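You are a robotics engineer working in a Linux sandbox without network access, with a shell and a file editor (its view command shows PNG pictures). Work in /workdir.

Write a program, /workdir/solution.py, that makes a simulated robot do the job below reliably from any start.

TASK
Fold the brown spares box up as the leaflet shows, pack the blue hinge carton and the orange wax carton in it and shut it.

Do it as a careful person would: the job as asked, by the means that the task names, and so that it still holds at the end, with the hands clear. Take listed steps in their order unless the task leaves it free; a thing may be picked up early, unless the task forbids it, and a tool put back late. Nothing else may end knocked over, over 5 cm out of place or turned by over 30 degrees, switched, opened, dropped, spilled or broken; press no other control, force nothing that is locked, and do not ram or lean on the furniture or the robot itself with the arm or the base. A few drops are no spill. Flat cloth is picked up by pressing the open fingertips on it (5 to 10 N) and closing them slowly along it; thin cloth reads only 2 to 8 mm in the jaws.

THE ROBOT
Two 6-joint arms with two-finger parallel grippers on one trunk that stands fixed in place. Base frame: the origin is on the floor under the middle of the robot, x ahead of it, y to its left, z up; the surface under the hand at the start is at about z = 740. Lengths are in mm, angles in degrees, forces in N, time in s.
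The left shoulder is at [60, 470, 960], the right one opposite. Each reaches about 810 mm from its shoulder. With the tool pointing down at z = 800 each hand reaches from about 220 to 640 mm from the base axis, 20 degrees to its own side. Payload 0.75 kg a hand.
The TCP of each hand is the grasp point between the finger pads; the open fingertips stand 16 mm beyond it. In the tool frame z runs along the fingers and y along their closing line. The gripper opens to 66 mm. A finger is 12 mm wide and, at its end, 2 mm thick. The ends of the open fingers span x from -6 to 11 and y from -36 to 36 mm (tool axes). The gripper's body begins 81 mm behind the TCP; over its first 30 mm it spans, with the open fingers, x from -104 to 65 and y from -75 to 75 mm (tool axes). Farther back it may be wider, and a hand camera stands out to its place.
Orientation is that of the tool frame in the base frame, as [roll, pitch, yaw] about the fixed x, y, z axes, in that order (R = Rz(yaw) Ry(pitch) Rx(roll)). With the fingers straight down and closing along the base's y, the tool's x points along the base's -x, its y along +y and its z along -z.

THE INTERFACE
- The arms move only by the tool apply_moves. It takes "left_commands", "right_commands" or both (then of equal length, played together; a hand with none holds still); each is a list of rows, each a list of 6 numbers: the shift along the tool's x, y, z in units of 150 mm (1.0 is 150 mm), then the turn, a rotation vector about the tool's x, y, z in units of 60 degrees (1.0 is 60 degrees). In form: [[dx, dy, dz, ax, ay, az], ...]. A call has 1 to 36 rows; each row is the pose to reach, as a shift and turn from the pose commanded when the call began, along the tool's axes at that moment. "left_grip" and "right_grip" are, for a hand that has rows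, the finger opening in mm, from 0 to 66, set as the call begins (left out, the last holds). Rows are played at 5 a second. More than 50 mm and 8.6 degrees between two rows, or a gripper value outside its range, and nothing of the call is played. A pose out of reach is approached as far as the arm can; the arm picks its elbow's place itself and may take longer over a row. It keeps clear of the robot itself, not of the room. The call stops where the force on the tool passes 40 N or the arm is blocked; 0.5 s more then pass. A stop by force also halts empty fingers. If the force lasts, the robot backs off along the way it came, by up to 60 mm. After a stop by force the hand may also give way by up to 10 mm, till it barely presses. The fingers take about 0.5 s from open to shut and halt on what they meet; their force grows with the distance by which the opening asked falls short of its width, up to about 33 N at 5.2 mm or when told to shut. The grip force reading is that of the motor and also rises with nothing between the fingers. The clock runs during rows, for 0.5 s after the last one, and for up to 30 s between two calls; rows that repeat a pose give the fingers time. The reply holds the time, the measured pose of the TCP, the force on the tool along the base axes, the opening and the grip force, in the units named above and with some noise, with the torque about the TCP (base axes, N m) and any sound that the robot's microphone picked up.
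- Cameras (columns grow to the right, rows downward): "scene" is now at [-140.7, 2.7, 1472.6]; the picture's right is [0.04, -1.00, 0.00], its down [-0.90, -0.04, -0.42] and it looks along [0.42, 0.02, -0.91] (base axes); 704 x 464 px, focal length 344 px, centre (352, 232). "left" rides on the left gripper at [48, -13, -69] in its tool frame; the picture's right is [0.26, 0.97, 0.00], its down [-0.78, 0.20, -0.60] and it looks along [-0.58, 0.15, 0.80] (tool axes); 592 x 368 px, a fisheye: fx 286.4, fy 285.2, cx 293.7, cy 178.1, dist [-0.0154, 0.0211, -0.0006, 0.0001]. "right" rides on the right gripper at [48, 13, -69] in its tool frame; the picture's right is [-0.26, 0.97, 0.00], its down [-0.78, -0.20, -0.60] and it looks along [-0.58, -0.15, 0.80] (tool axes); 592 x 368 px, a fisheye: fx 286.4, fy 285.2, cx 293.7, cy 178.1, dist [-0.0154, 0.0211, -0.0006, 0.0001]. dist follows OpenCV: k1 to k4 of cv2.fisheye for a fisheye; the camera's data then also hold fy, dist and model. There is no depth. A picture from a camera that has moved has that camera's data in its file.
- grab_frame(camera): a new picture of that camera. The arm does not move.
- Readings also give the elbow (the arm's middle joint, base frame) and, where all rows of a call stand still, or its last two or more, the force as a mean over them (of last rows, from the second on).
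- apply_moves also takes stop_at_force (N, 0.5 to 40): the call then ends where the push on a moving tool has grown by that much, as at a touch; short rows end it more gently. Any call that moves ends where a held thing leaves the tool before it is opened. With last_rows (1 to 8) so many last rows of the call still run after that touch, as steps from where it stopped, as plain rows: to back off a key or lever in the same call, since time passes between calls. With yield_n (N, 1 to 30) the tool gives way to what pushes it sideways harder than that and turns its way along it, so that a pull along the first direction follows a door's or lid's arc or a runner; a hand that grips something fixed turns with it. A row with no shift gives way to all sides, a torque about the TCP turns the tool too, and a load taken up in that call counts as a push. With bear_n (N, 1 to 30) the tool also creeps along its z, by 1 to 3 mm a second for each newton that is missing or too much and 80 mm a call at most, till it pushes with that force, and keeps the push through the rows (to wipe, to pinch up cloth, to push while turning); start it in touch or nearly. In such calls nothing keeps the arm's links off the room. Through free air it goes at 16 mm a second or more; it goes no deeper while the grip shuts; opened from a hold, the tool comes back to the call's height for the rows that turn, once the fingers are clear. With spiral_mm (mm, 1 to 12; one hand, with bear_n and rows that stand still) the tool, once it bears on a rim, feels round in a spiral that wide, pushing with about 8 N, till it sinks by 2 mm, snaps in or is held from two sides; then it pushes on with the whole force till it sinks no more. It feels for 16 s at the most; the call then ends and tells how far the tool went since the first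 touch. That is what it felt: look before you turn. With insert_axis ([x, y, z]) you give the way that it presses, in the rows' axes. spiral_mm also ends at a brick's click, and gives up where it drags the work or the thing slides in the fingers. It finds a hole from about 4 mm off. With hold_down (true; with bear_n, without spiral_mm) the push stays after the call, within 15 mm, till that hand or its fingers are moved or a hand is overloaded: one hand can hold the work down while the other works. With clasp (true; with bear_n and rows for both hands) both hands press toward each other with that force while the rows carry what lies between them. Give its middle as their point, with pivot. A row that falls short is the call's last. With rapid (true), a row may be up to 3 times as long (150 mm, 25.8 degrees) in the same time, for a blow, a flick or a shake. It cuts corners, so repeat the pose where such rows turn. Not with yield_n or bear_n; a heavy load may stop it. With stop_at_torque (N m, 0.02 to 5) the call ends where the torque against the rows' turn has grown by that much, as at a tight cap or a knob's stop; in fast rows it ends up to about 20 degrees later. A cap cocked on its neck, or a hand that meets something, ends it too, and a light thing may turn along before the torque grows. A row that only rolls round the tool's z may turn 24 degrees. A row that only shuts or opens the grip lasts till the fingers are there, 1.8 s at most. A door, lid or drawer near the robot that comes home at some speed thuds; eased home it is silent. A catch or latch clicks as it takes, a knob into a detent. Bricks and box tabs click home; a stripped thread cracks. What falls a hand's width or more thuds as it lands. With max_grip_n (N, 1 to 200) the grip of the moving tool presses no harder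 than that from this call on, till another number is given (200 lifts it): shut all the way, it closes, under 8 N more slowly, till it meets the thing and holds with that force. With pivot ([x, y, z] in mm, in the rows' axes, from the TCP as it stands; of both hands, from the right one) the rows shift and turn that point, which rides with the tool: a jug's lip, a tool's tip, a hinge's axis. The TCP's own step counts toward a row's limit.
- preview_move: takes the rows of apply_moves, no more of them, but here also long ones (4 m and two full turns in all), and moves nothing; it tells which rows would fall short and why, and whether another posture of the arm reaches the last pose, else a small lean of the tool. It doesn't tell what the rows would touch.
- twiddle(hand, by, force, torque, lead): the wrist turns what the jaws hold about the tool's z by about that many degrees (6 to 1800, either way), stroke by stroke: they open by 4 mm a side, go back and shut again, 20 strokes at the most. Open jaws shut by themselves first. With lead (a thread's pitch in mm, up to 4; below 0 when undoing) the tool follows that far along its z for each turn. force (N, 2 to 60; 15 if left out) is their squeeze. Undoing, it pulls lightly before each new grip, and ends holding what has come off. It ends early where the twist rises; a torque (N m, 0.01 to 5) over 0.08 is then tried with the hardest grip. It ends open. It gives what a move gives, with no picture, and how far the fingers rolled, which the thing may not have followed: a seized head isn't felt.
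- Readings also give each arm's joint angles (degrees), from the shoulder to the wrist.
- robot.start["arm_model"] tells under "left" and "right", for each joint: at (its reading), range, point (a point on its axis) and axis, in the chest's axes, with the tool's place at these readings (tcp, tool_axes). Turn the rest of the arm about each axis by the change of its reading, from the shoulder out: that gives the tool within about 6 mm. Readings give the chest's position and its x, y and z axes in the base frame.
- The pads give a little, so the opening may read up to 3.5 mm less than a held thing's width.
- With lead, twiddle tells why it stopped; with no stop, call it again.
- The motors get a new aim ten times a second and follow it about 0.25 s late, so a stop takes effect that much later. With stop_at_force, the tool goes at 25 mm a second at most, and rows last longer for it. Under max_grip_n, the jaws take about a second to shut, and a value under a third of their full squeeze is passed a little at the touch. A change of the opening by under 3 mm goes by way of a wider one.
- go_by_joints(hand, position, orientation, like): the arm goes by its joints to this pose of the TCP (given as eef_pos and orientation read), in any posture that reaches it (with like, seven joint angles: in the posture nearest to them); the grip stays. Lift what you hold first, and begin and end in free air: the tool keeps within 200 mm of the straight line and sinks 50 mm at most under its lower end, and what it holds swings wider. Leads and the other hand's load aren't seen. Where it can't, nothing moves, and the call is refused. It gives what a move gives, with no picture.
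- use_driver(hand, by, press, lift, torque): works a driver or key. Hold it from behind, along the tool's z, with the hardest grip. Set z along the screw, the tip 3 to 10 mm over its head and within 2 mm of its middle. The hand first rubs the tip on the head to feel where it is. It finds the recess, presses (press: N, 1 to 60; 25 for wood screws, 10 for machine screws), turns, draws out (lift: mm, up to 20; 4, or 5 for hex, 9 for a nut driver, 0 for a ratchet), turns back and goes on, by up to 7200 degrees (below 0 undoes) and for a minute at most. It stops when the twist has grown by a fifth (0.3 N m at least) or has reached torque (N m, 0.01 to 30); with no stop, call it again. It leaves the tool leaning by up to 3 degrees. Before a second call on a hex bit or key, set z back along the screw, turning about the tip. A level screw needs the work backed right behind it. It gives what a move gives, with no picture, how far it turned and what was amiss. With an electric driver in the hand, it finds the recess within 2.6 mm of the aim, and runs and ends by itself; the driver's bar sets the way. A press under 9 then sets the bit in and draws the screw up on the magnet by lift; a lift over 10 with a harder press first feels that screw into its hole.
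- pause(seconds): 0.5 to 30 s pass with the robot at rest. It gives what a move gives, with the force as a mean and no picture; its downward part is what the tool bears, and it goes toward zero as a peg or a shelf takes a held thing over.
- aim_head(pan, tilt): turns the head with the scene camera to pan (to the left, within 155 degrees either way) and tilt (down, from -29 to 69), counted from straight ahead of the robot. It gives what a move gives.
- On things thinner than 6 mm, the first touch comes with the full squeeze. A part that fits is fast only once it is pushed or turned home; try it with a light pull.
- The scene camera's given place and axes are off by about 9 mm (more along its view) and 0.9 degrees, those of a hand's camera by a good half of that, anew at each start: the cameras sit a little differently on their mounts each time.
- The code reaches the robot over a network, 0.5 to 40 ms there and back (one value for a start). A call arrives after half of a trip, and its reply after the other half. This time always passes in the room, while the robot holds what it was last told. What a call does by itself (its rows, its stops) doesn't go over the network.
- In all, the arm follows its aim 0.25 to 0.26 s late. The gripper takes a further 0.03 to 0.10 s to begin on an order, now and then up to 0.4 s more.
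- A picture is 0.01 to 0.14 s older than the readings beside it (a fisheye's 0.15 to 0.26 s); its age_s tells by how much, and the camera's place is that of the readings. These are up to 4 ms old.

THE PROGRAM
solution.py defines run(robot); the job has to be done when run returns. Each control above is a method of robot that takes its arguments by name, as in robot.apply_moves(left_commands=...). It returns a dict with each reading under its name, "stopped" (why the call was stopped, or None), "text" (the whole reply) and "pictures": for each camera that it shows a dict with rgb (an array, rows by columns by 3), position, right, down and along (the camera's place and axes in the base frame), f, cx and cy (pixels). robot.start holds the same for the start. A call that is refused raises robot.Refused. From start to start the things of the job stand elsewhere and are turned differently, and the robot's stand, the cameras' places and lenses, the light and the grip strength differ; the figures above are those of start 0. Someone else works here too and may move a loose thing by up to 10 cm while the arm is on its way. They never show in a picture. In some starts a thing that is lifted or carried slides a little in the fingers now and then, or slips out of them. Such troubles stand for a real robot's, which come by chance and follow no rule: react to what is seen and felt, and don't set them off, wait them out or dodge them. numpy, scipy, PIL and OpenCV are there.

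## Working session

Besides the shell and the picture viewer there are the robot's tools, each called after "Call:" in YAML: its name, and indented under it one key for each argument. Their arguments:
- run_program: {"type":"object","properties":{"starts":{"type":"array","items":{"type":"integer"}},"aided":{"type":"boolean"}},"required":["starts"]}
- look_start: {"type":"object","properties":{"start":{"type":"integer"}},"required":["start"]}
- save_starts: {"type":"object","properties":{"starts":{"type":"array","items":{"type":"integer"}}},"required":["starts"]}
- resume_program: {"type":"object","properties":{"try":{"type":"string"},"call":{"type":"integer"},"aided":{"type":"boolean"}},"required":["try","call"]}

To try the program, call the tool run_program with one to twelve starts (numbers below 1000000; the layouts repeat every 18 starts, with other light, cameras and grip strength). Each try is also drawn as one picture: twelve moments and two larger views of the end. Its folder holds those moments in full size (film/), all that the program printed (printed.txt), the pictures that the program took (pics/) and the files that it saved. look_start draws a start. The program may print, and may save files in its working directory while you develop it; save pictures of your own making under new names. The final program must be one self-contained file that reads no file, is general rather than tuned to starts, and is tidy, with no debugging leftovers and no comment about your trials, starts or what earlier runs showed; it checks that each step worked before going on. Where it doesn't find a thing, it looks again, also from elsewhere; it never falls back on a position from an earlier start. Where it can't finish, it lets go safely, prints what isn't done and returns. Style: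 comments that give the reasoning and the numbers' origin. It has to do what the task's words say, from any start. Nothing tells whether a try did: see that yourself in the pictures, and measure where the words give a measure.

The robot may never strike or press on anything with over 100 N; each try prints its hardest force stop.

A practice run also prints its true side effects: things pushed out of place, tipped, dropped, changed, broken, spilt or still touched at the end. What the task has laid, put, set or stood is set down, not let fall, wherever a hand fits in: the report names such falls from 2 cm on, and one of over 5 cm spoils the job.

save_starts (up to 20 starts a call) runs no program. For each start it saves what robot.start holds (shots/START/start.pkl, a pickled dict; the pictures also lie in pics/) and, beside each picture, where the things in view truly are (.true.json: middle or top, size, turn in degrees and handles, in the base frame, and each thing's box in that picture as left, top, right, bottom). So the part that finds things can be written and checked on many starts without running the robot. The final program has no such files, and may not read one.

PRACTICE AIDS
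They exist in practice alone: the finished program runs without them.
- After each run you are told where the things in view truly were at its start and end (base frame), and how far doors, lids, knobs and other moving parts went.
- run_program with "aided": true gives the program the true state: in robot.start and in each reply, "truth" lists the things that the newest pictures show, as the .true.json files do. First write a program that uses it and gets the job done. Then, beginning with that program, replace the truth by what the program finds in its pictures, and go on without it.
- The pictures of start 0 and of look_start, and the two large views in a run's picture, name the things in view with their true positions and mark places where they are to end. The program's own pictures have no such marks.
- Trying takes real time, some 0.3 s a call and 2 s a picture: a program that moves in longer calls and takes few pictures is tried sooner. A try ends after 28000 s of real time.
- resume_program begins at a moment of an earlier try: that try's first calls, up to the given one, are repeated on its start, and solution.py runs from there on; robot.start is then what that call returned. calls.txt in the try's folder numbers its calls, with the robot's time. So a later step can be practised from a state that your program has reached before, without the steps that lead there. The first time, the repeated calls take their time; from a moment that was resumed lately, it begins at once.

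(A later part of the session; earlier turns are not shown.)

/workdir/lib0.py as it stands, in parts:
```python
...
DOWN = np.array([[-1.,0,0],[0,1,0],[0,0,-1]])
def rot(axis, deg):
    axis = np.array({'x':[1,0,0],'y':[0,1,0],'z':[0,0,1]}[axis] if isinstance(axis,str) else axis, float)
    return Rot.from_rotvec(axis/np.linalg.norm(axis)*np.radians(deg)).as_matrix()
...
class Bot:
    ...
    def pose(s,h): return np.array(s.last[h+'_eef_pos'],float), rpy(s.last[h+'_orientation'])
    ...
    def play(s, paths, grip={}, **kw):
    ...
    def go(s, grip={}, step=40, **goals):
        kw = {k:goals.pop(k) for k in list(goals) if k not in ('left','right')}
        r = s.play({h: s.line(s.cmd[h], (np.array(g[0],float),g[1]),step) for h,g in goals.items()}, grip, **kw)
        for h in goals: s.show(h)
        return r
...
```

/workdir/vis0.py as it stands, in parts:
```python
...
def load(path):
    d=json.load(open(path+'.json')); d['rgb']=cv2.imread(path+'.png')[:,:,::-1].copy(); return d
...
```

View /workdir/v/a.png

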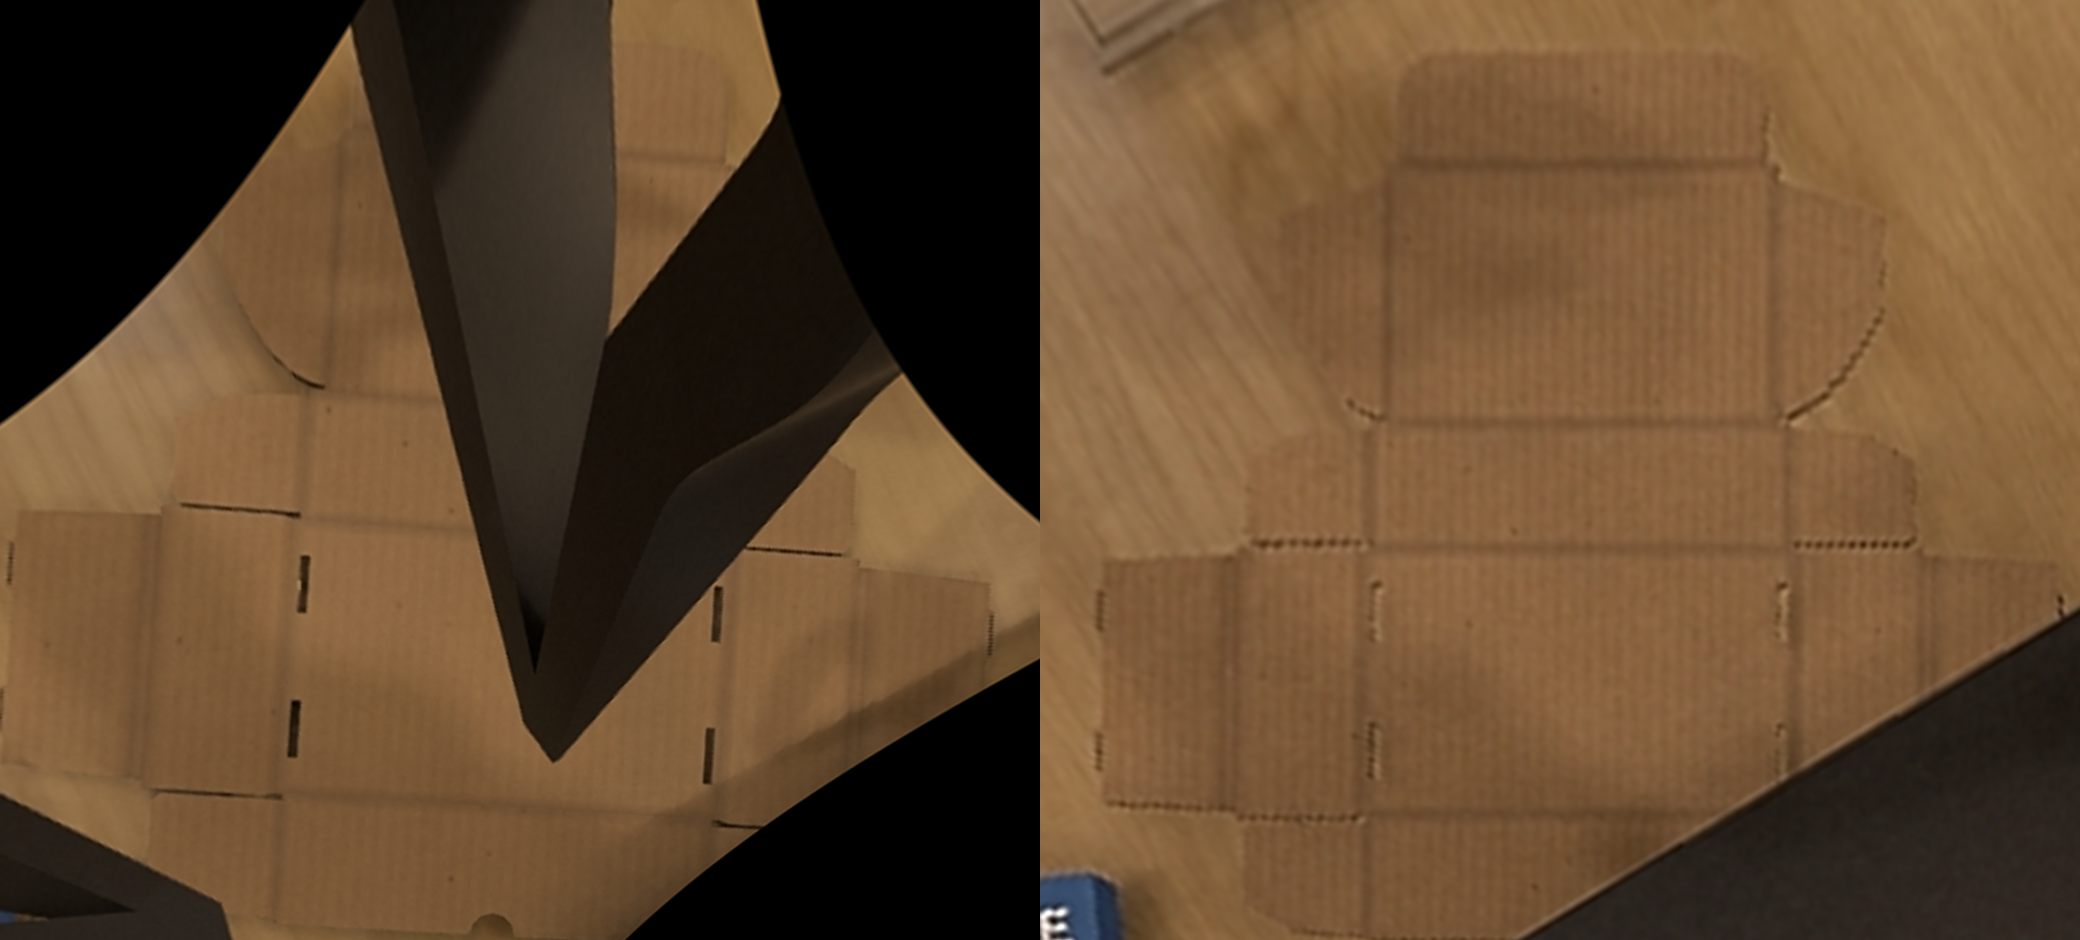

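```bash
cd /workdir; cat >> lib0.py <<'E'
def frame(z, x=None, y=None):
    z=np.array(z,float); z/=np.linalg.norm(z)
    if x is not None:
        x=np.array(x,float); x-=z*(x@z); x/=np.linalg.norm(x); y=np.cross(z,x)
    else:
        y=np.array(y,float); y-=z*(y@z); y/=np.linalg.norm(y); x=np.cross(y,z)
    return np.array([x,y,z]).T
def sd(a): return np.sin(np.radians(a))
def cd(a): return np.cos(np.radians(a))
def tr(r):
    T={t['name']:t for t in r.get('truth',[])}
    o=''
    if 'brown spares box' in T:
        b=T['brown spares box']; o+=f"box {b['centre']} {b['yaw']} tilt {b['tilt']} "
    for n in sorted(T):
        if 'now' in T[n] and abs(T[n]['now'])>0.5: o+=''.join(w[0] for w in n[17:].split())+f"={T[n]['now']:.0f} "
    return o
E
cat > e1.py <<'E'
def run(robot):
    b = Bot(robot)
    def pic(c):
        r=robot.grab_frame(camera=c); print('PIC',c,tr(r))
    T={t['name']:t for t in robot.start['truth']}['brown spares box']
    C=np.array(T['centre'][:2]+[740.]); B=rot('z',T['yaw']+90)
    def at(p,R,tip): 
        R=B@R
        return C+B@np.array(p,float)-R@np.array(tip,float),R
    robot.aim_head(pan=0,tilt=55)
    Rr=frame([0.2,cd(60),-sd(60)],x=[0,-1,0]); TIP=[2.5,0,16]
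    Rl=frame([0,-cd(35),-sd(35)],x=[-1,0,0]); LOW=[2.5,35,16]
    b.go(right=at([0,-20,40],Rr,TIP),left=at([0,265,80],Rl,LOW),grip={'right':0})
    for z in [15,10,7,4,1,-2,-5,-8,-11]:
        b.go(right=at([0,-20,z],Rr,TIP))
    for z in [30,15,10,7,4,1,-2,-5,-8]:
        b.go(left=at([0,265,z],Rl,LOW))
    pic('left');pic('scene')
    for v in range(260,205,-5):
        r=b.go(left=at([0,v,-8],Rl,LOW)); print(v,tr(r))
    pic('left');pic('scene');pic('right')
E
cat lib0.py e1.py > solution.py
```

```text
(no output)
```

Call:
run_program:
  starts: [3]
  aided: true

```text
start 3: the program ran to its end; ended at 27 s after 36 calls; force stops 7, the hardest at 40 N; side effects: spares box is still touched; picture: runs/005_start3/film.png
truly, at the start (base frame, mm): brown spares box middle [304.0, 30.0, 741.0], turned -93.0 degrees; blue hinge carton middle [433.0, 365.0, 749.0], turned 136.0 degrees; brown spares box inside top [308.0, 30.0, 743.0], turned -93.0 degrees; orange wax carton middle [458.0, -264.0, 749.0], turned 51.0 degrees; brown spares box left wall top middle [314.0, 205.0, 741.0], turned to 0.0 degrees (shut 90.0, open 0.0); brown spares box left outer wall middle [312.0, 170.0, 741.0], turned to 0.0 degrees (shut 90.0, open 0.0); brown spares box left back ear middle [408.0, 159.0, 741.0], turned to 0.0 degrees (shut 90.0, open 0.0); brown spares box left inner wall middle [316.0, 239.0, 741.0], turned to 0.0 degrees (shut 90.0, open 0.0); brown spares box right outer wall middle [296.0, -110.0, 741.0], turned to 0.0 degrees (shut 90.0, open 0.0); brown spares box right back ear middle [392.0, -110.0, 741.0], turned to 0.0 degrees (shut 90.0, open 0.0); brown spares box right wall top middle [294.0, -144.0, 741.0], turned to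 0.0 degrees (shut 90.0, open 0.0); brown spares box right inner wall middle [292.0, -179.0, 741.0], turned to 0.0 degrees (shut 90.0, open 0.0); brown spares box right front ear middle [199.0, -99.0, 741.0], turned to -0.0 degrees (shut 90.0, open 0.0); brown spares box left front ear middle [215.0, 170.0, 741.0], turned to -0.0 degrees (shut 90.0, open 0.0); brown spares box left lid wing middle [507.0, 139.0, 741.0], turned to 0.0 degrees (shut 90.0, open 0.0); brown spares box back wall middle [402.0, 24.0, 741.0], turned to -0.0 degrees (shut 90.0, open 0.0)
truly, at the end (base frame, mm): brown spares box middle [308.0, 33.0, 742.0], turned -94.0 degrees; blue hinge carton middle [433.0, 365.0, 749.0], turned 136.0 degrees; brown spares box inside top [312.0, 32.0, 743.0], turned -94.0 degrees; orange wax carton middle [458.0, -264.0, 749.0], turned 51.0 degrees; brown spares box left inner wall middle [321.0, 241.0, 742.0], turned to -0.0 degrees (shut 90.0, open 0.0); brown spares box left wall top middle [319.0, 207.0, 742.0], turned to -0.0 degrees (shut 90.0, open 0.0); brown spares box front wall middle [210.0, 39.0, 742.0], turned to 0.0 degrees (shut 90.0, open 0.0); brown spares box left outer wall middle [317.0, 172.0, 742.0], turned to 0.0 degrees (shut 90.0, open 0.0); brown spares box back wall middle [406.0, 26.0, 741.0], turned to -0.0 degrees (shut 90.0, open 0.0); brown spares box right outer wall middle [299.0, -107.0, 742.0], turned to 0.0 degrees (shut 90.0, open 0.0); brown spares box left back ear middle [413.0, 161.0, 742.0], turned to 0.0 degrees (shut 90.0, open 0.0); brown spares box right front ear middle [203.0, -96.0, 742.0], turned to 0.0 degrees (shut 90.0, open 0.0); brown spares box right wall top middle [297.0, -142.0, 742.0],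 turned to 0.0 degrees (shut 90.0, open 0.0); brown spares box right back ear middle [396.0, -108.0, 742.0], turned to 0.1 degrees (shut 90.0, open 0.0); brown spares box left front ear middle [220.0, 173.0, 742.0], turned to 0.0 degrees (shut 90.0, open 0.0); brown spares box right inner wall middle [294.0, -176.0, 742.0], turned to 0.0 degrees (shut 90.0, open 0.0)
truly, parts that move: brown spares box left wall top turns from 90 (shut) to 0 (open) degrees: 0 at the start, 0 to 0 on the way, -0 at the end; brown spares box left outer wall turns from 90 (shut) to 0 (open) degrees: 0 at the start, 0 to 0 on the way, 0 at the end; brown spares box left back ear turns from 90 (shut) to 0 (open) degrees: 0 at the start, 0 to 0 on the way, 0 at the end; brown spares box left inner wall turns from 90 (shut) to 0 (open) degrees: 0 at the start, 0 to 0 on the way, -0 at the end; brown spares box right outer wall turns from 90 (shut) to 0 (open) degrees: 0 at the start, 0 to 0 on the way, 0 at the end; brown spares box right back ear turns from 90 (shut) to 0 (open) degrees: 0 at the start, 0 to 0.1 on the way, 0.1 at the end; brown spares box right wall top turns from 90 (shut) to 0 (open) degrees: 0 at the start, 0 to 0 on the way, 0 at the end; brown spares box right inner wall turns from 90 (shut) to 0 (open) degrees: 0 at the start, 0 to 0 on the way, 0 at the end
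ol passed its limit at 40 N (the readings are from after the stop); the commanded pose is now the measured one
t21.3 left p [328.9 277.2 776.9] err [0. 0. 0.] rerr [0. 0. 0.] F [-0.3, -1.2, -1.0] w 65.3 q [5.8, 32.1, 0.0, 136.3, 87.8, 55.6, -74.9]
240 box [307.0, 38.0, 741.0] -94.0 tilt 0 
STOP stopped in row 1 (left hand): the force on the tool passed its limit at 40 N (the readings are from after the stop); the commanded pose is now the measured one
t22.3 left p [330.3 275.7 776.8] err [0. 0. 0.] rerr [0. 0. 0.] F [1.5, -2.7, -2.6] w 65.3 q [6.2, 32.0, 0.0, 136.3, 88.8, 55.3, -74.8]
235 box [307.0, 38.0, 741.0] -94.0 tilt 0 
STOP stopped in row 1 (left hand): the force on the tool passed its limit at 40 N (the readings are from after the stop); the commanded pose is now the measured one
t23.4 left p [331.1 274.  777. ] err [0. 0. 0.] rerr [0. 0. 0.] F [1.5, -2.1, -3.7] w 65.3 q [6.6, 31.9, 0.0, 136.3, 89.2, 55.0, -74.8]
230 box [307.0, 38.0, 741.0] -94.0 tilt 0 
STOP stopped in row 1 (left hand): the force on the tool passed its limit at 40 N (the readings are from after the stop); the commanded pose is now the measured one
t24.4 left p [332.  271.8 776.8] err [0. 0. 0.] rerr [0. 0. 0.] F [4.7, -0.3, -1.8] w 65.3 q [7.1, 31.9, 0.0, 136.4, 90.2, 54.7, -75.2]
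225 box [307.0, 38.0, 741.0] -94.0 tilt 0 
STOP stopped in row 1 (left hand): the force on the tool passed its limit at 40 N (the readings are from after the stop); the commanded pose is now the measured one
t25.4 left p [333.3 269.8 777.2] err [0. 0. 0.] rerr [0. 0. 0.] F [-2.4, 1.0, 2.8] w 65.8 q [7.5, 31.9, 0.0, 136.2, 90.8, 54.6, -74.7]
220 box [307.0, 38.0, 741.0] -93.0 tilt 0 
STOP stopped in row 1 (left hand): the force on the tool passed its limit at 40 N (the readings are from after the stop); the commanded pose is now the measured one
t26.3 left p [335.6 267.3 776.8] err [0. 0. 0.] rerr [0. 0. 0.] F [3.1, -1.6, -2.4] w 65.3 q [8.1, 31.8, 0.0, 136.2, 92.1, 54.1, -74.2]
215 box [307.0, 38.0, 741.0] -93.0 tilt 0 
STOP stopped in row 1 (left hand): the force on the tool passed its limit at 40 N (the readings are from after the stop); the commanded pose is now the measured one
t27.3 left p [336.2 261.3 777.2] err [0. 0. 0.] rerr [0. 0. 0.] F [-2.0, -0.9, 0.6] w 66.0 q [9.3, 32.0, 0.0, 135.7, 92.8, 54.1, -74.5]
210 box [308.0, 33.0, 742.0] -94.0 tilt 0 
PIC left box [308.0, 33.0, 742.0] -94.0 tilt 0 
PIC scene box [308.0, 33.0, 742.0] -94.0 tilt 0 
PIC right box [308.0, 33.0, 742.0] -94.0 tilt 0
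```

```bash
cd /workdir; head -32 runs/005_start3/printed.txt | cut -c1-170; cat > mont.py <<'E'
import sys,cv2,glob,numpy as np
# usage: mont.py run scale cols [from to]
run=glob.glob(f'runs/{sys.argv[1]}*')[0]; sc=float(sys.argv[2]); cols=int(sys.argv[3])
fs=sorted(f for f in glob.glob(run+'/pics/*.png') if '/000_' not in f)
if len(sys.argv)>4: fs=eval('fs['+sys.argv[4]+']') if ':' in sys.argv[4] else [fs[int(i)] for i in sys.argv[4].split(',')]
ims=[]
for f in fs:
    im=cv2.imread(f)
    if 'scene' in f: im=cv2.resize(im[130:314,204:500],(592,368),interpolation=cv2.INTER_CUBIC)
    else: im=im[::-1,::-1]
    im=(255*(im/255)**0.8).astype('uint8')
    im=cv2.resize(im,None,fx=sc,fy=sc,interpolation=cv2.INTER_CUBIC if sc>1 else cv2.INTER_AREA)
    cv2.putText(im,f.split('/')[-1][:-4],(3,14),0,0.5,(0,255,255),1); ims.append(im)
while len(ims)%cols: ims.append(0*ims[0])
cv2.imwrite('v/a.png',np.vstack([np.hstack(ims[i:i+cols]) for i in range(0,len(ims),cols)]))
E
python3 mont.py 005 1 3
```

```text
t4.2 right p [302.6   6.6 801.2] err [3.4 2.1 6.4] rerr [ 0.5 -0.5  0.1] F [1.2, 0.4, 4.7] w 0.0 q [62.6, 32.9, 0.0, 101.4, 5.3, 13.3, -32.9]
t4.2 left p [323.9 285.4 860.7] err [ 3.9 -2.1  2.9] rerr [-0.2 -0.6 -0.1] F [1.3, -1.4, 3.7] w 66.0 q [4.4, 13.5, 0.0, 137.7, 72.8, 59.2, -56.7]
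t4.9 right p [302.4   6.  777.6] err [3.2 1.5 7.8] rerr [ 0.5 -0.6  0.1] F [0.9, 0.6, 4.7] w 0.0 q [62.6, 36.0, 0.0, 101.6, 6.8, 10.0, -34.4]
t5.6 right p [302.4   5.7 771.3] err [3.2 1.2 6.5] rerr [ 0.4 -0.5  0.2] F [-0.3, -0.2, 4.5] w 0.0 q [62.6, 36.9, 0.0, 101.6, 7.5, 9.2, -35.1]
t6.3 right p [301.7   4.9 766.2] err [2.5 0.4 4.4] rerr [ 0.2 -0.5  0.1] F [-1.4, -3.9, 4.7] w 0.0 q [62.6, 37.5, 0.0, 101.6, 7.6, 8.8, -35.2]
t7.0 right p [301.9   5.3 765.7] err [2.7 0.8 6.9] rerr [ 0.4 -0.5  0.1] F [-0.7, -0.3, 5.2] w 0.0 q [62.6, 37.6, 0.0, 101.6, 8.0, 8.4, -35.6]
t7.8 right p [302.1   5.9 764.1] err [2.9 1.4 8.3] rerr [ 0.5 -0.6  0.1] F [-0.9, -1.7, 5.7] w 0.0 q [62.6, 37.9, 0.0, 101.6, 8.6, 8.1, -36.2]
t8.5 right p [302.7   6.4 763.6] err [ 3.5  1.9 10.8] rerr [ 0.7 -0.8  0.1] F [-4.7, -9.3, 12.2] w 0.0 q [62.6, 38.0, 0.0, 101.5, 8.7, 7.7, -36.3]
t9.2 right p [303.5   8.5 763.5] err [ 4.3  4.  13.7] rerr [ 1.1 -0.9  0. ] F [-4.0, -10.6, 14.8] w 0.0 q [62.6, 38.3, 0.0, 101.2, 8.7, 7.3, -36.3]
t9.9 right p [304.5   9.9 763.4] err [ 5.3  5.4 16.6] rerr [ 1.5 -1.2  0.1] F [-4.4, -9.6, 17.8] w 0.0 q [62.6, 38.5, 0.0, 101.1, 9.3, 6.9, -36.9]
t10.7 right p [305.2  11.5 763.5] err [ 6.   7.  19.7] rerr [ 1.8 -1.3  0.2] F [-6.9, -11.5, 20.7] w 0.0 q [62.6, 38.6, 0.0, 100.9, 10.0, 6.6, -37.7]
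t11.6 left p [321.5 285.6 811.7] err [ 1.5 -1.9  3.9] rerr [-0.5  0.1  0. ] F [-6.2, 0.5, 3.9] w 66.0 q [4.2, 24.1, 0.0, 137.6, 78.9, 57.2, -68.0]
t12.3 left p [322.9 284.8 796.8] err [ 2.9 -2.7  4. ] rerr [-0.6  0.1  0.2] F [-5.2, 2.0, 5.2] w 66.0 q [4.3, 27.5, 0.0, 136.9, 80.9, 56.7, -71.1]
t13.0 left p [322.1 284.8 791.4] err [ 2.1 -2.7  3.6] rerr [-0.6  0.   0.1] F [-4.2, 2.1, 5.2] w 66.0 q [4.3, 28.6, 0.0, 136.8, 81.6, 56.5, -72.6]
t13.8 left p [321.9 285.  787.7] err [ 1.9 -2.5  2.9] rerr [-0.6  0.1  0.1] F [-5.5, 1.6, 5.7] w 66.0 q [4.3, 29.5, 0.0, 136.7, 82.0, 56.4, -73.3]
t14.5 left p [321.6 285.  785. ] err [ 1.6 -2.5  3.2] rerr [-0.6  0.   0.1] F [-5.7, 1.3, 6.1] w 66.0 q [4.3, 30.1, 0.0, 136.7, 82.4, 56.3, -74.0]
t15.2 left p [321.5 285.  782.4] err [ 1.5 -2.5  3.6] rerr [-0.6  0.   0.1] F [-5.4, 1.5, 6.0] w 66.0 q [4.3, 30.7, 0.0, 136.5, 82.7, 56.3, -74.5]
t15.9 left p [321.7 285.  779.3] err [ 1.7 -2.5  3.5] rerr [-0.6 -0.1  0.2] F [-3.4, 1.6, 5.5] w 66.0 q [4.3, 31.3, 0.0, 136.4, 83.1, 56.2, -75.2]
t16.6 left p [321.2 284.5 776.9] err [ 1.2 -3.   4.1] rerr [-0.6 -0.1  0.1] F [-5.1, 2.1, 10.6] w 65.8 q [4.4, 31.8, 0.0, 136.4, 83.5, 56.1, -75.9]
t17.4 left p [321.5 285.  776.4] err [ 1.5 -2.5  6.6] rerr [-0.9  0.1  0.4] F [-8.5, 4.5, 18.3] w 64.6 q [4.2, 32.1, 0.0, 136.3, 83.6, 56.4, -76.0]
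PIC left box [307.0, 37.0, 741.0] -94.0 tilt 0 
PIC scene box [307.0, 37.0, 741.0] -94.0 tilt 0 
t18.1 left p [322.  285.  776.3] err [2.3 2.4 6.5] rerr [-1.   0.8  1. ] F [-7.9, 13.5, 21.5] w 64.6 q [4.2, 32.2, 0.0, 136.3, 83.9, 56.4, -75.3]
260 box [307.0, 37.0, 741.0] -94.0 tilt 0 
t18.9 left p [323.7 283.8 776.4] err [4.2 6.2 6.6] rerr [-1.1  0.9  1.8] F [-6.1, 16.6, 21.9] w 64.3 q [4.4, 32.2, 0.0, 136.4, 84.9, 56.3, -75.2]
255 box [307.0, 37.0, 741.0] -94.0 tilt 0 
t19.6 left p [325.6 282.4 776.3] err [6.4 9.8 6.5] rerr [-1.1  1.   2.6] F [-7.5, 19.1, 22.3] w 64.3 q [4.7, 32.3, 0.0, 136.4, 85.9, 56.2, -75.1]
250 box [307.0, 37.0, 741.0] -94.0 tilt 0 
t20.3 left p [327.4 280.1 776.3] err [ 8.4 12.5  6.5] rerr [-1.   0.9  3.2] F [-10.5, 22.5, 25.1] w 64.6 q [5.2, 32.2, 0.0, 136.4, 87.0, 55.8, -75.2]
245 box [307.0, 37.0, 741.0] -94.0 tilt 0 
STOP stopped in row 1 (left hand): the force on the tool passed its limit at 40 N (the readings are from after the stop); the commanded pose is now the measured one
t21.3 left p [328.9 277.2 776.9] err [0. 0. 0.] rerr [0. 0. 0.] F [-0.3, -1.2, -1.0] w 65.3 q [5.8, 32.1, 0.0, 136.3, 87.8, 55.6, -74.9]
```

View /workdir/v/a.png

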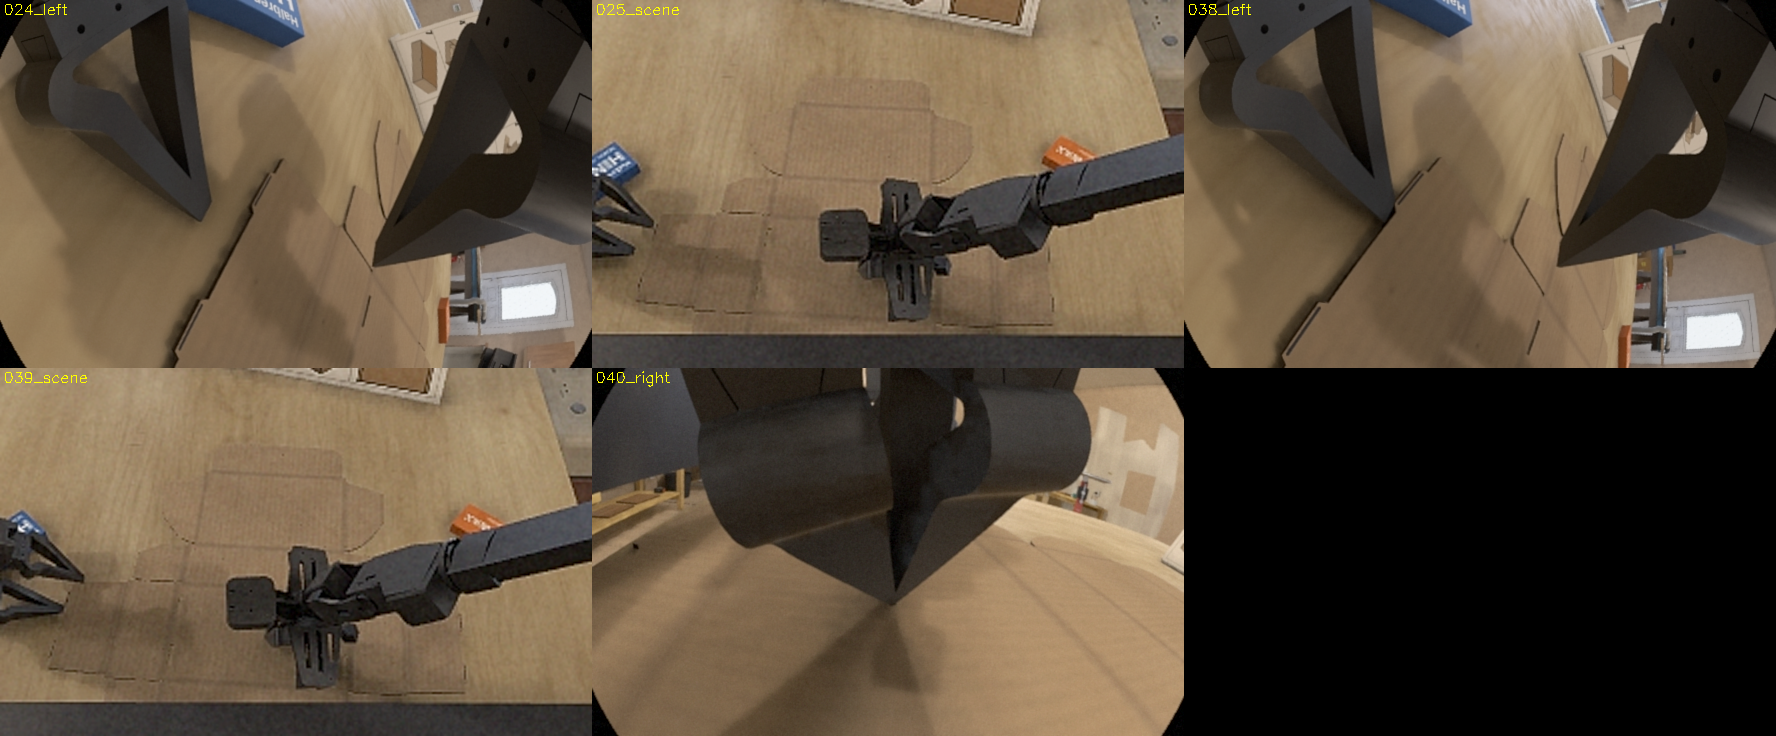

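```bash
cd /workdir; pip list 2>/dev/null | head -40 | tr '\n' ' ' | tr -s ' '; which gcc g++; cat >> lib0.py <<'E'
import builtins
_f=open('log.txt','w')
def print(*a): builtins.print(*a,file=_f,flush=True)
TIP=[2.5,0,16];LOW=[2.5,35,16]
def setup(robot,C=None,yaw=None):
    b=Bot(robot)
    def pic(c):
        r=robot.grab_frame(camera=c); print('PIC',c,tr(r)); return r
    if C is None:
        T={t['name']:t for t in robot.start['truth']}['brown spares box']; C=T['centre']; yaw=T['yaw']
    C=np.array(C[:2]+[740.]); B=rot('z',yaw+90)
    def at(p,R,tip): 
        R=B@R
        return C+B@np.array(p,float)-R@np.array(tip,float),R
    def where(h,tip):
        p,R=b.pose(h); return B.T@(p+R@np.array(tip)-C)
    return b,pic,at,where
E
cat > e1.py <<'E'
def run(robot):
    b,pic,at,where=setup(robot)
    Rl=frame([0,-cd(35),-sd(35)],x=[-1,0,0])
    p=where('left',LOW); print(p)
    for k in range(1,10):
        r=b.go(left=at(p+[0,-3*k,3*k],Rl,LOW)); print(where('left',LOW),tr(r))
    pic('left');pic('scene')
    robot.aim_head(pan=100,tilt=0)
E
cat lib0.py e1.py > solution.py
```

```text
which: no gcc in (/usr/local/sbin:/usr/local/bin:/usr/sbin:/usr/bin:/sbin:/bin)
which: no g++ in (/usr/local/sbin:/usr/local/bin:/usr/sbin:/usr/bin:/sbin:/bin)
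```

Call:
resume_program:
  try: "005_start3"
  call: 33
  aided: true

```text
start 3: the program ran to its end; ended at 36 s after 12 calls; force stops 7, the hardest at 40 N; side effects: spares box is still touched; picture: runs/006_start3/film.png
truly, at the start (base frame, mm): brown spares box middle [304.0, 30.0, 741.0], turned -93.0 degrees; blue hinge carton middle [433.0, 365.0, 749.0], turned 136.0 degrees; brown spares box inside top [308.0, 30.0, 743.0], turned -93.0 degrees; orange wax carton middle [458.0, -264.0, 749.0], turned 51.0 degrees; brown spares box left wall top middle [314.0, 205.0, 741.0], turned to 0.0 degrees (shut 90.0, open 0.0); brown spares box left outer wall middle [312.0, 170.0, 741.0], turned to 0.0 degrees (shut 90.0, open 0.0); brown spares box left back ear middle [408.0, 159.0, 741.0], turned to 0.0 degrees (shut 90.0, open 0.0); brown spares box left inner wall middle [316.0, 239.0, 741.0], turned to 0.0 degrees (shut 90.0, open 0.0); brown spares box right outer wall middle [296.0, -110.0, 741.0], turned to 0.0 degrees (shut 90.0, open 0.0); brown spares box right back ear middle [392.0, -110.0, 741.0], turned to 0.0 degrees (shut 90.0, open 0.0); brown spares box right wall top middle [294.0, -144.0, 741.0], turned to 0.0 degrees (shut 90.0, open 0.0); brown spares box right inner wall middle [292.0, -179.0, 741.0], turned to 0.0 degrees (shut 90.0, open 0.0); brown spares box right front ear middle [199.0, -99.0, 741.0], turned to -0.0 degrees (shut 90.0, open 0.0); brown spares box left front ear middle [215.0, 170.0, 741.0], turned to -0.0 degrees (shut 90.0, open 0.0); brown spares box left lid wing middle [507.0, 139.0, 741.0], turned to 0.0 degrees (shut 90.0, open 0.0); brown spares box back wall middle [402.0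, 24.0, 741.0], turned to -0.0 degrees (shut 90.0, open 0.0)
truly, at the end (base frame, mm): brown spares box middle [308.0, 32.0, 741.0], turned -94.0 degrees; blue hinge carton middle [433.0, 365.0, 749.0], turned 136.0 degrees; brown spares box inside top [312.0, 32.0, 743.0], turned -94.0 degrees; orange wax carton middle [458.0, -264.0, 749.0], turned 51.0 degrees; brown spares box left inner wall middle [321.0, 241.0, 742.0], turned to -0.0 degrees (shut 90.0, open 0.0); brown spares box left wall top middle [319.0, 206.0, 742.0], turned to 0.0 degrees (shut 90.0, open 0.0); brown spares box front wall middle [210.0, 38.0, 742.0], turned to 0.0 degrees (shut 90.0, open 0.0); brown spares box left outer wall middle [316.0, 172.0, 742.0], turned to 0.0 degrees (shut 90.0, open 0.0); brown spares box back wall middle [406.0, 26.0, 742.0], turned to 0.0 degrees (shut 90.0, open 0.0); brown spares box left back ear middle [413.0, 160.0, 742.0], turned to 0.0 degrees (shut 90.0, open 0.0); brown spares box right outer wall middle [299.0, -108.0, 742.0], turned to 0.0 degrees (shut 90.0, open 0.0); brown spares box right front ear middle [203.0, -97.0, 742.0], turned to 0.0 degrees (shut 90.0, open 0.0); brown spares box left front ear middle [219.0, 173.0, 742.0], turned to 0.0 degrees (shut 90.0, open 0.0); brown spares box right wall top middle [297.0, -143.0, 742.0], turned to 0.0 degrees (shut 90.0, open 0.0); brown spares box right back ear middle [396.0, -109.0, 742.0], turned to 0.1 degrees (shut 90.0, open 0.0); brown spares box right inner wall middle [294.0, -177.0, 742.0], turned to 0.0 degrees (shut 90.0, open 0.0)
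truly, parts that move: brown spares box left wall top turns from 90 (shut) to 0 (open) degrees: 0 at the start, 0 to 0 on the way, 0 at the end; brown spares box left outer wall turns from 90 (shut) to 0 (open) degrees: 0 at the start, 0 to 0 on the way, 0 at the end; brown spares box left back ear turns from 90 (shut) to 0 (open) degrees: 0 at the start, 0 to 0 on the way, 0 at the end; brown spares box left inner wall turns from 90 (shut) to 0 (open) degrees: 0 at the start, 0 to 0 on the way, -0 at the end; brown spares box right outer wall turns from 90 (shut) to 0 (open) degrees: 0 at the start, 0 to 0 on the way, 0 at the end; brown spares box right back ear turns from 90 (shut) to 0 (open) degrees: 0 at the start, 0 to 0.1 on the way, 0.1 at the end; brown spares box right wall top turns from 90 (shut) to 0 (open) degrees: 0 at the start, 0 to 0 on the way, 0 at the end; brown spares box right inner wall turns from 90 (shut) to 0 (open) degrees: 0 at the start, 0 to 0 on the way, 0 at the end
```

```bash
cd /workdir; cat runs/006*/log.txt | cut -c1-170; python3 mont.py 006 1 3
```

```text
[  8.7 235.7  -0.8]
t28.0 left p [334.2 261.1 778. ] err [-0.7  3.6 -2. ] rerr [0.1 0.5 0.8] F [-4.9, 1.5, 0.1] w 66.0 q [9.1, 32.0, 0.0, 132.9, 84.9, 54.8, -70.9]
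[  7.3 236.4   0.2] box [308.0, 33.0, 742.0] -94.0 tilt 0 
t28.7 left p [334.1 260.7 778.3] err [-0.6  6.2 -4.7] rerr [0.2 0.9 0.8] F [-1.9, 2.4, -6.1] w 66.0 q [9.2, 32.0, 0.0, 132.7, 84.5, 54.9, -70.2]
[  7.  236.    0.5] box [308.0, 33.0, 741.0] -94.0 tilt 0 
t29.4 left p [332.  255.6 781.1] err [-2.5  4.1 -4.9] rerr [0.2 0.9 0.2] F [2.4, 0.6, -9.0] w 66.0 q [10.2, 31.5, 0.0, 132.7, 84.5, 54.9, -69.5]
[  5.3 230.8   3.3] box [308.0, 32.0, 741.0] -94.0 tilt 0 
t30.2 left p [331.8 252.5 784.5] err [-2.4  4.  -4.5] rerr [0.1 1.  0.1] F [2.9, 0.7, -9.1] w 66.0 q [10.8, 30.9, 0.0, 132.7, 84.6, 54.9, -68.8]
[  5.3 227.6   6.7] box [308.0, 32.0, 741.0] -94.0 tilt 0 
t30.9 left p [331.1 248.7 787.1] err [-2.9  3.2 -4.9] rerr [0.1 1.2 0.1] F [0.9, 0.5, -8.1] w 66.0 q [11.5, 30.4, 0.0, 132.7, 84.7, 54.8, -67.8]
[  4.7 223.7   9.3] box [308.0, 32.0, 741.0] -94.0 tilt 0 
t31.6 left p [331.6 246.  790. ] err [-2.2  3.5 -5. ] rerr [0.1 1.  0.1] F [3.2, 0.8, -7.7] w 66.0 q [12.1, 29.8, 0.0, 132.6, 84.9, 54.6, -67.3]
[  5.5 221.1  12.2] box [308.0, 32.0, 741.0] -94.0 tilt 0 
t32.3 left p [331.1 242.  792.7] err [-2.5  2.5 -5.3] rerr [ 0.1  1.  -0. ] F [3.5, 1.1, -9.0] w 66.0 q [12.8, 29.3, 0.0, 132.6, 85.2, 54.4, -66.7]
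[  5.3 217.1  14.9] box [308.0, 32.0, 741.0] -94.0 tilt 0 
t33.1 left p [331.6 239.5 796.7] err [-1.8  3.  -4.3] rerr [0.2 0.9 0.1] F [3.9, -0.9, -8.5] w 66.0 q [13.4, 28.5, 0.0, 132.6, 85.2, 54.3, -65.7]
[  6.  214.7  18.9] box [308.0, 32.0, 741.0] -94.0 tilt 0 
t33.8 left p [331.2 237.1 798.9] err [-2.   3.6 -5.1] rerr [0.2 1.  0.1] F [2.5, 1.6, -8.1] w 66.0 q [13.9, 28.0, 0.0, 132.6, 85.2, 54.1, -65.0]
[  5.7 212.3  21.1] box [308.0, 32.0, 741.0] -94.0 tilt 0 
PIC left box [308.0, 32.0, 741.0] -94.0 tilt 0 
PIC scene box [308.0, 32.0, 741.0] -94.0 tilt 0 
```

```bash
cd /workdir; python3 -c "
import json
print([(i,len(json.load(open(f'shots/{i}/pics/000_scene.true.json'))['things'])) for i in range(18)])"
cat > kin.py <<'E'
SIDE={'left':1,'right':-1}
def _rx(a): c,s=np.cos(a),np.sin(a); return np.array([[1,0,0],[0,c,-s],[0,s,c]])
def _ry(a): c,s=np.cos(a),np.sin(a); return np.array([[c,0,s],[0,1,0],[-s,0,c]])
def _rz(a): c,s=np.cos(a),np.sin(a); return np.array([[c,-s,0],[s,c,0],[0,0,1]])
TOOL=np.array([[0,0,1.],[0,1,0],[-1,0,0]])
def fk(h,q,full=False):
    s=SIDE[h]; a=np.radians(q)
    p0=np.array([60.,470*s,960]); R0=_rz(-s*a[0]); R1=R0@_ry(a[1])
    p1=p0+R1@[60,0,300]; R2=R1@_ry(a[2]-np.pi/2)
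    p2=p1+R2@[300,0,0]; R3=R2@_rx(s*a[3]); R4=R3@_ry(a[4]); R5=R4@_rx(s*a[5])
    p=p2+R4@[199.8,0,0]
    if full:
        ax=np.array([[0,0,-s],R0[:,1],R0[:,1],s*R2[:,0],R3[:,1],s*R4[:,0]]); pts=np.array([p0,p0,p1,p2,p2,p2])
        return p,R5@TOOL,ax,pts
    return p,R5@TOOL
def ik(h,p,R,near=None):
    s=SIDE[h]; w=p-199.8*R[:,2]-[60,470*s,960]
    yaw=np.arctan2(w[1],w[0]); r=np.hypot(w[0],w[1]); d=np.hypot(r,w[2]); L=np.hypot(60,300)
    if d>L+300: return None
    el=np.arctan2(w[2],r); up=el+np.arccos((L*L+d*d-9e4)/(2*L*d)); fore=el-np.arccos((9e4+d*d-L*L)/(600*d))
    q2=np.pi/2-up-np.arctan2(60,300); q3=np.pi/2-fore-q2
    M=(_rz(yaw)@_ry(-fore)).T@R@TOOL.T
    b=np.arccos(np.clip(M[0,0],-1,1)); a=np.arctan2(M[1,0],-M[2,0]); c=np.arctan2(M[0,1],M[0,2])
    sols=[np.degrees([-s*yaw,q2,q3,s*a,b,s*c]),np.degrees([-s*yaw,q2,q3,s*a+np.pi,-b,s*c+np.pi])]
    sols=[(x+180)%360-180 for x in sols]
    return sols[0] if near is None else min(sols,key=lambda x:np.abs(x-near).sum())
def jq(r,h): return np.delete(np.array(r[h+'_joint angles'],float),2)
E
cat > t.py <<'E'
from vis0 import *
exec(open('kin.py').read())
L=pickle.load(open('runs/004_start3/log.pkl','rb'))
for c,p,r,t in L:
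    h='right' if c=='right' else 'left'
    P,R=fk(h,jq(r,h)); Rr=Rot.from_euler('xyz',r[h+'_orientation'],degrees=True).as_matrix()
    print(h,P-r[h+'_eef_pos'],np.degrees(Rot.from_matrix(R@Rr.T).as_rotvec()),ik(h,np.array(r[h+'_eef_pos']),Rr)-jq(r,h))
E
python3 t.py
```

```text
[(0, 16), (1, 16), (2, 16), (3, 16), (4, 16), (5, 16), (6, 16), (7, 16), (8, 16), (9, 16), (10, 16), (11, 16), (12, 16), (13, 16), (14, 16), (15, 16), (16, 16), (17, 16)]
right [-39.9  54.8  -0.2] [-1.4 -1.  43.6] [ -0.   -0.6   1.1  19.8  -0.5 -43.3]
left [122.5  41.5   0.3] [-30.4  88.4  28.5] [  -0.    -0.1    0.1 -246.3   -0.1  -17.4]
left [119.5  40.    0.4] [-29.7  87.5  28.4] [   0.1   -0.1    0.1 -247.3   -0.1  -17.6]
left [118.7  39.2  -0.2] [ 28.5 -85.8  28.3] [  -0.    -0.     0.1 -246.3    0.2  161.3]
left [119.   39.   -0.1] [ 28.3 -85.7  28.7] [  -0.    -0.     0.  -246.9   -0.   162.1]
left [-0.6 -1.  -0.5] [-0.9  1.1 89.7] [-0.  -0.2  0.1  0.4 -0.1 89.5]
left [-1.2 -1.7 -0.2] [   0.7   -0.8 -110.9] [ -0.   -0.1   0.1   0.7  -0.1 248.7]
left [52.  63.9 -0.2] [ -6.2   4.8 -95.8] [  0.   -0.    0.  -25.6   0.1 275.8]
```

```bash
cd /workdir; sed -i 's/_rx(s\*a/_rx(-s*a/g; s/,s\*R2/,-s*R2/; s/,s\*R4/,-s*R4/; s/,s\*a/,-s*a/g; s/,s\*c/,-s*c/g' kin.py; python3 t.py
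cat > e1.py <<'E'
def run(robot):
    b,pic,at,where=setup(robot)
    log=[]; rng=np.random.default_rng(0)
    robot.aim_head(pan=0,tilt=55)
    for h in ('left','right'):
        r=robot.apply_moves(**{h+'_commands':[[0,0,0]]*2}); print(r[h+'_eef_pos'],r[h+'_orientation'],robot.start[h+'_eef_pos'],robot.start[h+'_orientation'])
        r=robot.preview_move(**{h+'_commands':[[0,0,0],[-4,0,0]]}); print(r)
        r=b.go(**{h:(b.cmd[h][0]+[0,0,30],b.cmd[h][1])},stop_at_force=0.5)
    park=dict(left=([330,430,1040],DOWN), right=([330,-430,1040],DOWN))
    b.go(**park)
    r=robot.grab_frame(camera='scene'); log.append(('scene',r['pictures']['scene'],None,None))
    for h in ('left','right'):
        s=SIDE[h]; n=0
        while n<22:
            R=rot('x',rng.uniform(-45,15)*s)@rot('y',rng.uniform(-15,45))@rot('z',-s*rng.uniform(-10,120))@DOWN
            al=R@[-0.58,0.15*s,0.8]
            if al[2]>-0.55: continue
            tgt=np.array([304+rng.uniform(-30,60),30+s*rng.uniform(0,130),743])
            p=tgt-(al+0.3*R[:,0])*rng.uniform(150,280)-R@[48,-13*s,-69]
            q=ik(h,p,R)
            if q is None or q[2]<30 or q[4]<20 or q[4]>110 or abs(q[3])>100 or p[2]<810 or p[0]<270: continue
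            n+=1
            b.go(**{h:(p,R)}); b.play({h:[b.cmd[h]]*3})
            r=robot.grab_frame(camera=h); log.append((h,r['pictures'][h],{k:v for k,v in b.last.items() if k!='pictures'},b.cmd[h]))
            if n%5==0:
                for k in range(6):
                    b.go(**{h:(b.cmd[h][0]+rng.normal(size=3)*4,b.cmd[h][1])}); log.append((h,None,{k:v for k,v in b.last.items() if k!='pictures'},b.cmd[h]))
        b.go(**{h:park[h]})
    pickle.dump(log,open('log.pkl','wb'))
    robot.aim_head(pan=100,tilt=0); robot.grab_frame(camera='scene')
E
cat lib0.py kin.py e1.py > solution.py
```

```text
right [-0.1  0.5 -0.2] [-0.   0.   0.1] [-0.  -0.6  1.1  0.  -0.5  0.1]
left [-0.1 -0.5  0.3] [-0.1  0.  -0.1] [-0.  -0.1  0.1 -0.1 -0.1  0. ]
left [ 0.4 -0.4  0.4] [-0.  -0.1 -0. ] [ 0.1 -0.1  0.1  0.1 -0.1 -0. ]
left [ 0.2 -0.2 -0.2] [ 0.1 -0.   0.1] [-0.  -0.   0.1  0.1  0.2 -0.1]
left [-0.3 -0.2 -0.1] [ 0.  -0.  -0.1] [-0.  -0.   0.   0.1 -0.  -0.1]
left [ 0.2 -0.2 -0.5] [ 0.1  0.1 -0.1] [-0.  -0.2  0.1  0.  -0.1  0.1]
left [ 0.3 -0.2 -0.2] [ 0.1 -0.  -0.1] [-0.  -0.1  0.1  0.1 -0.1 -0.1]
left [ 0.5 -0.1 -0.2] [-0.  -0.1 -0. ] [ 0.  -0.   0.   0.   0.1  0. ]
```

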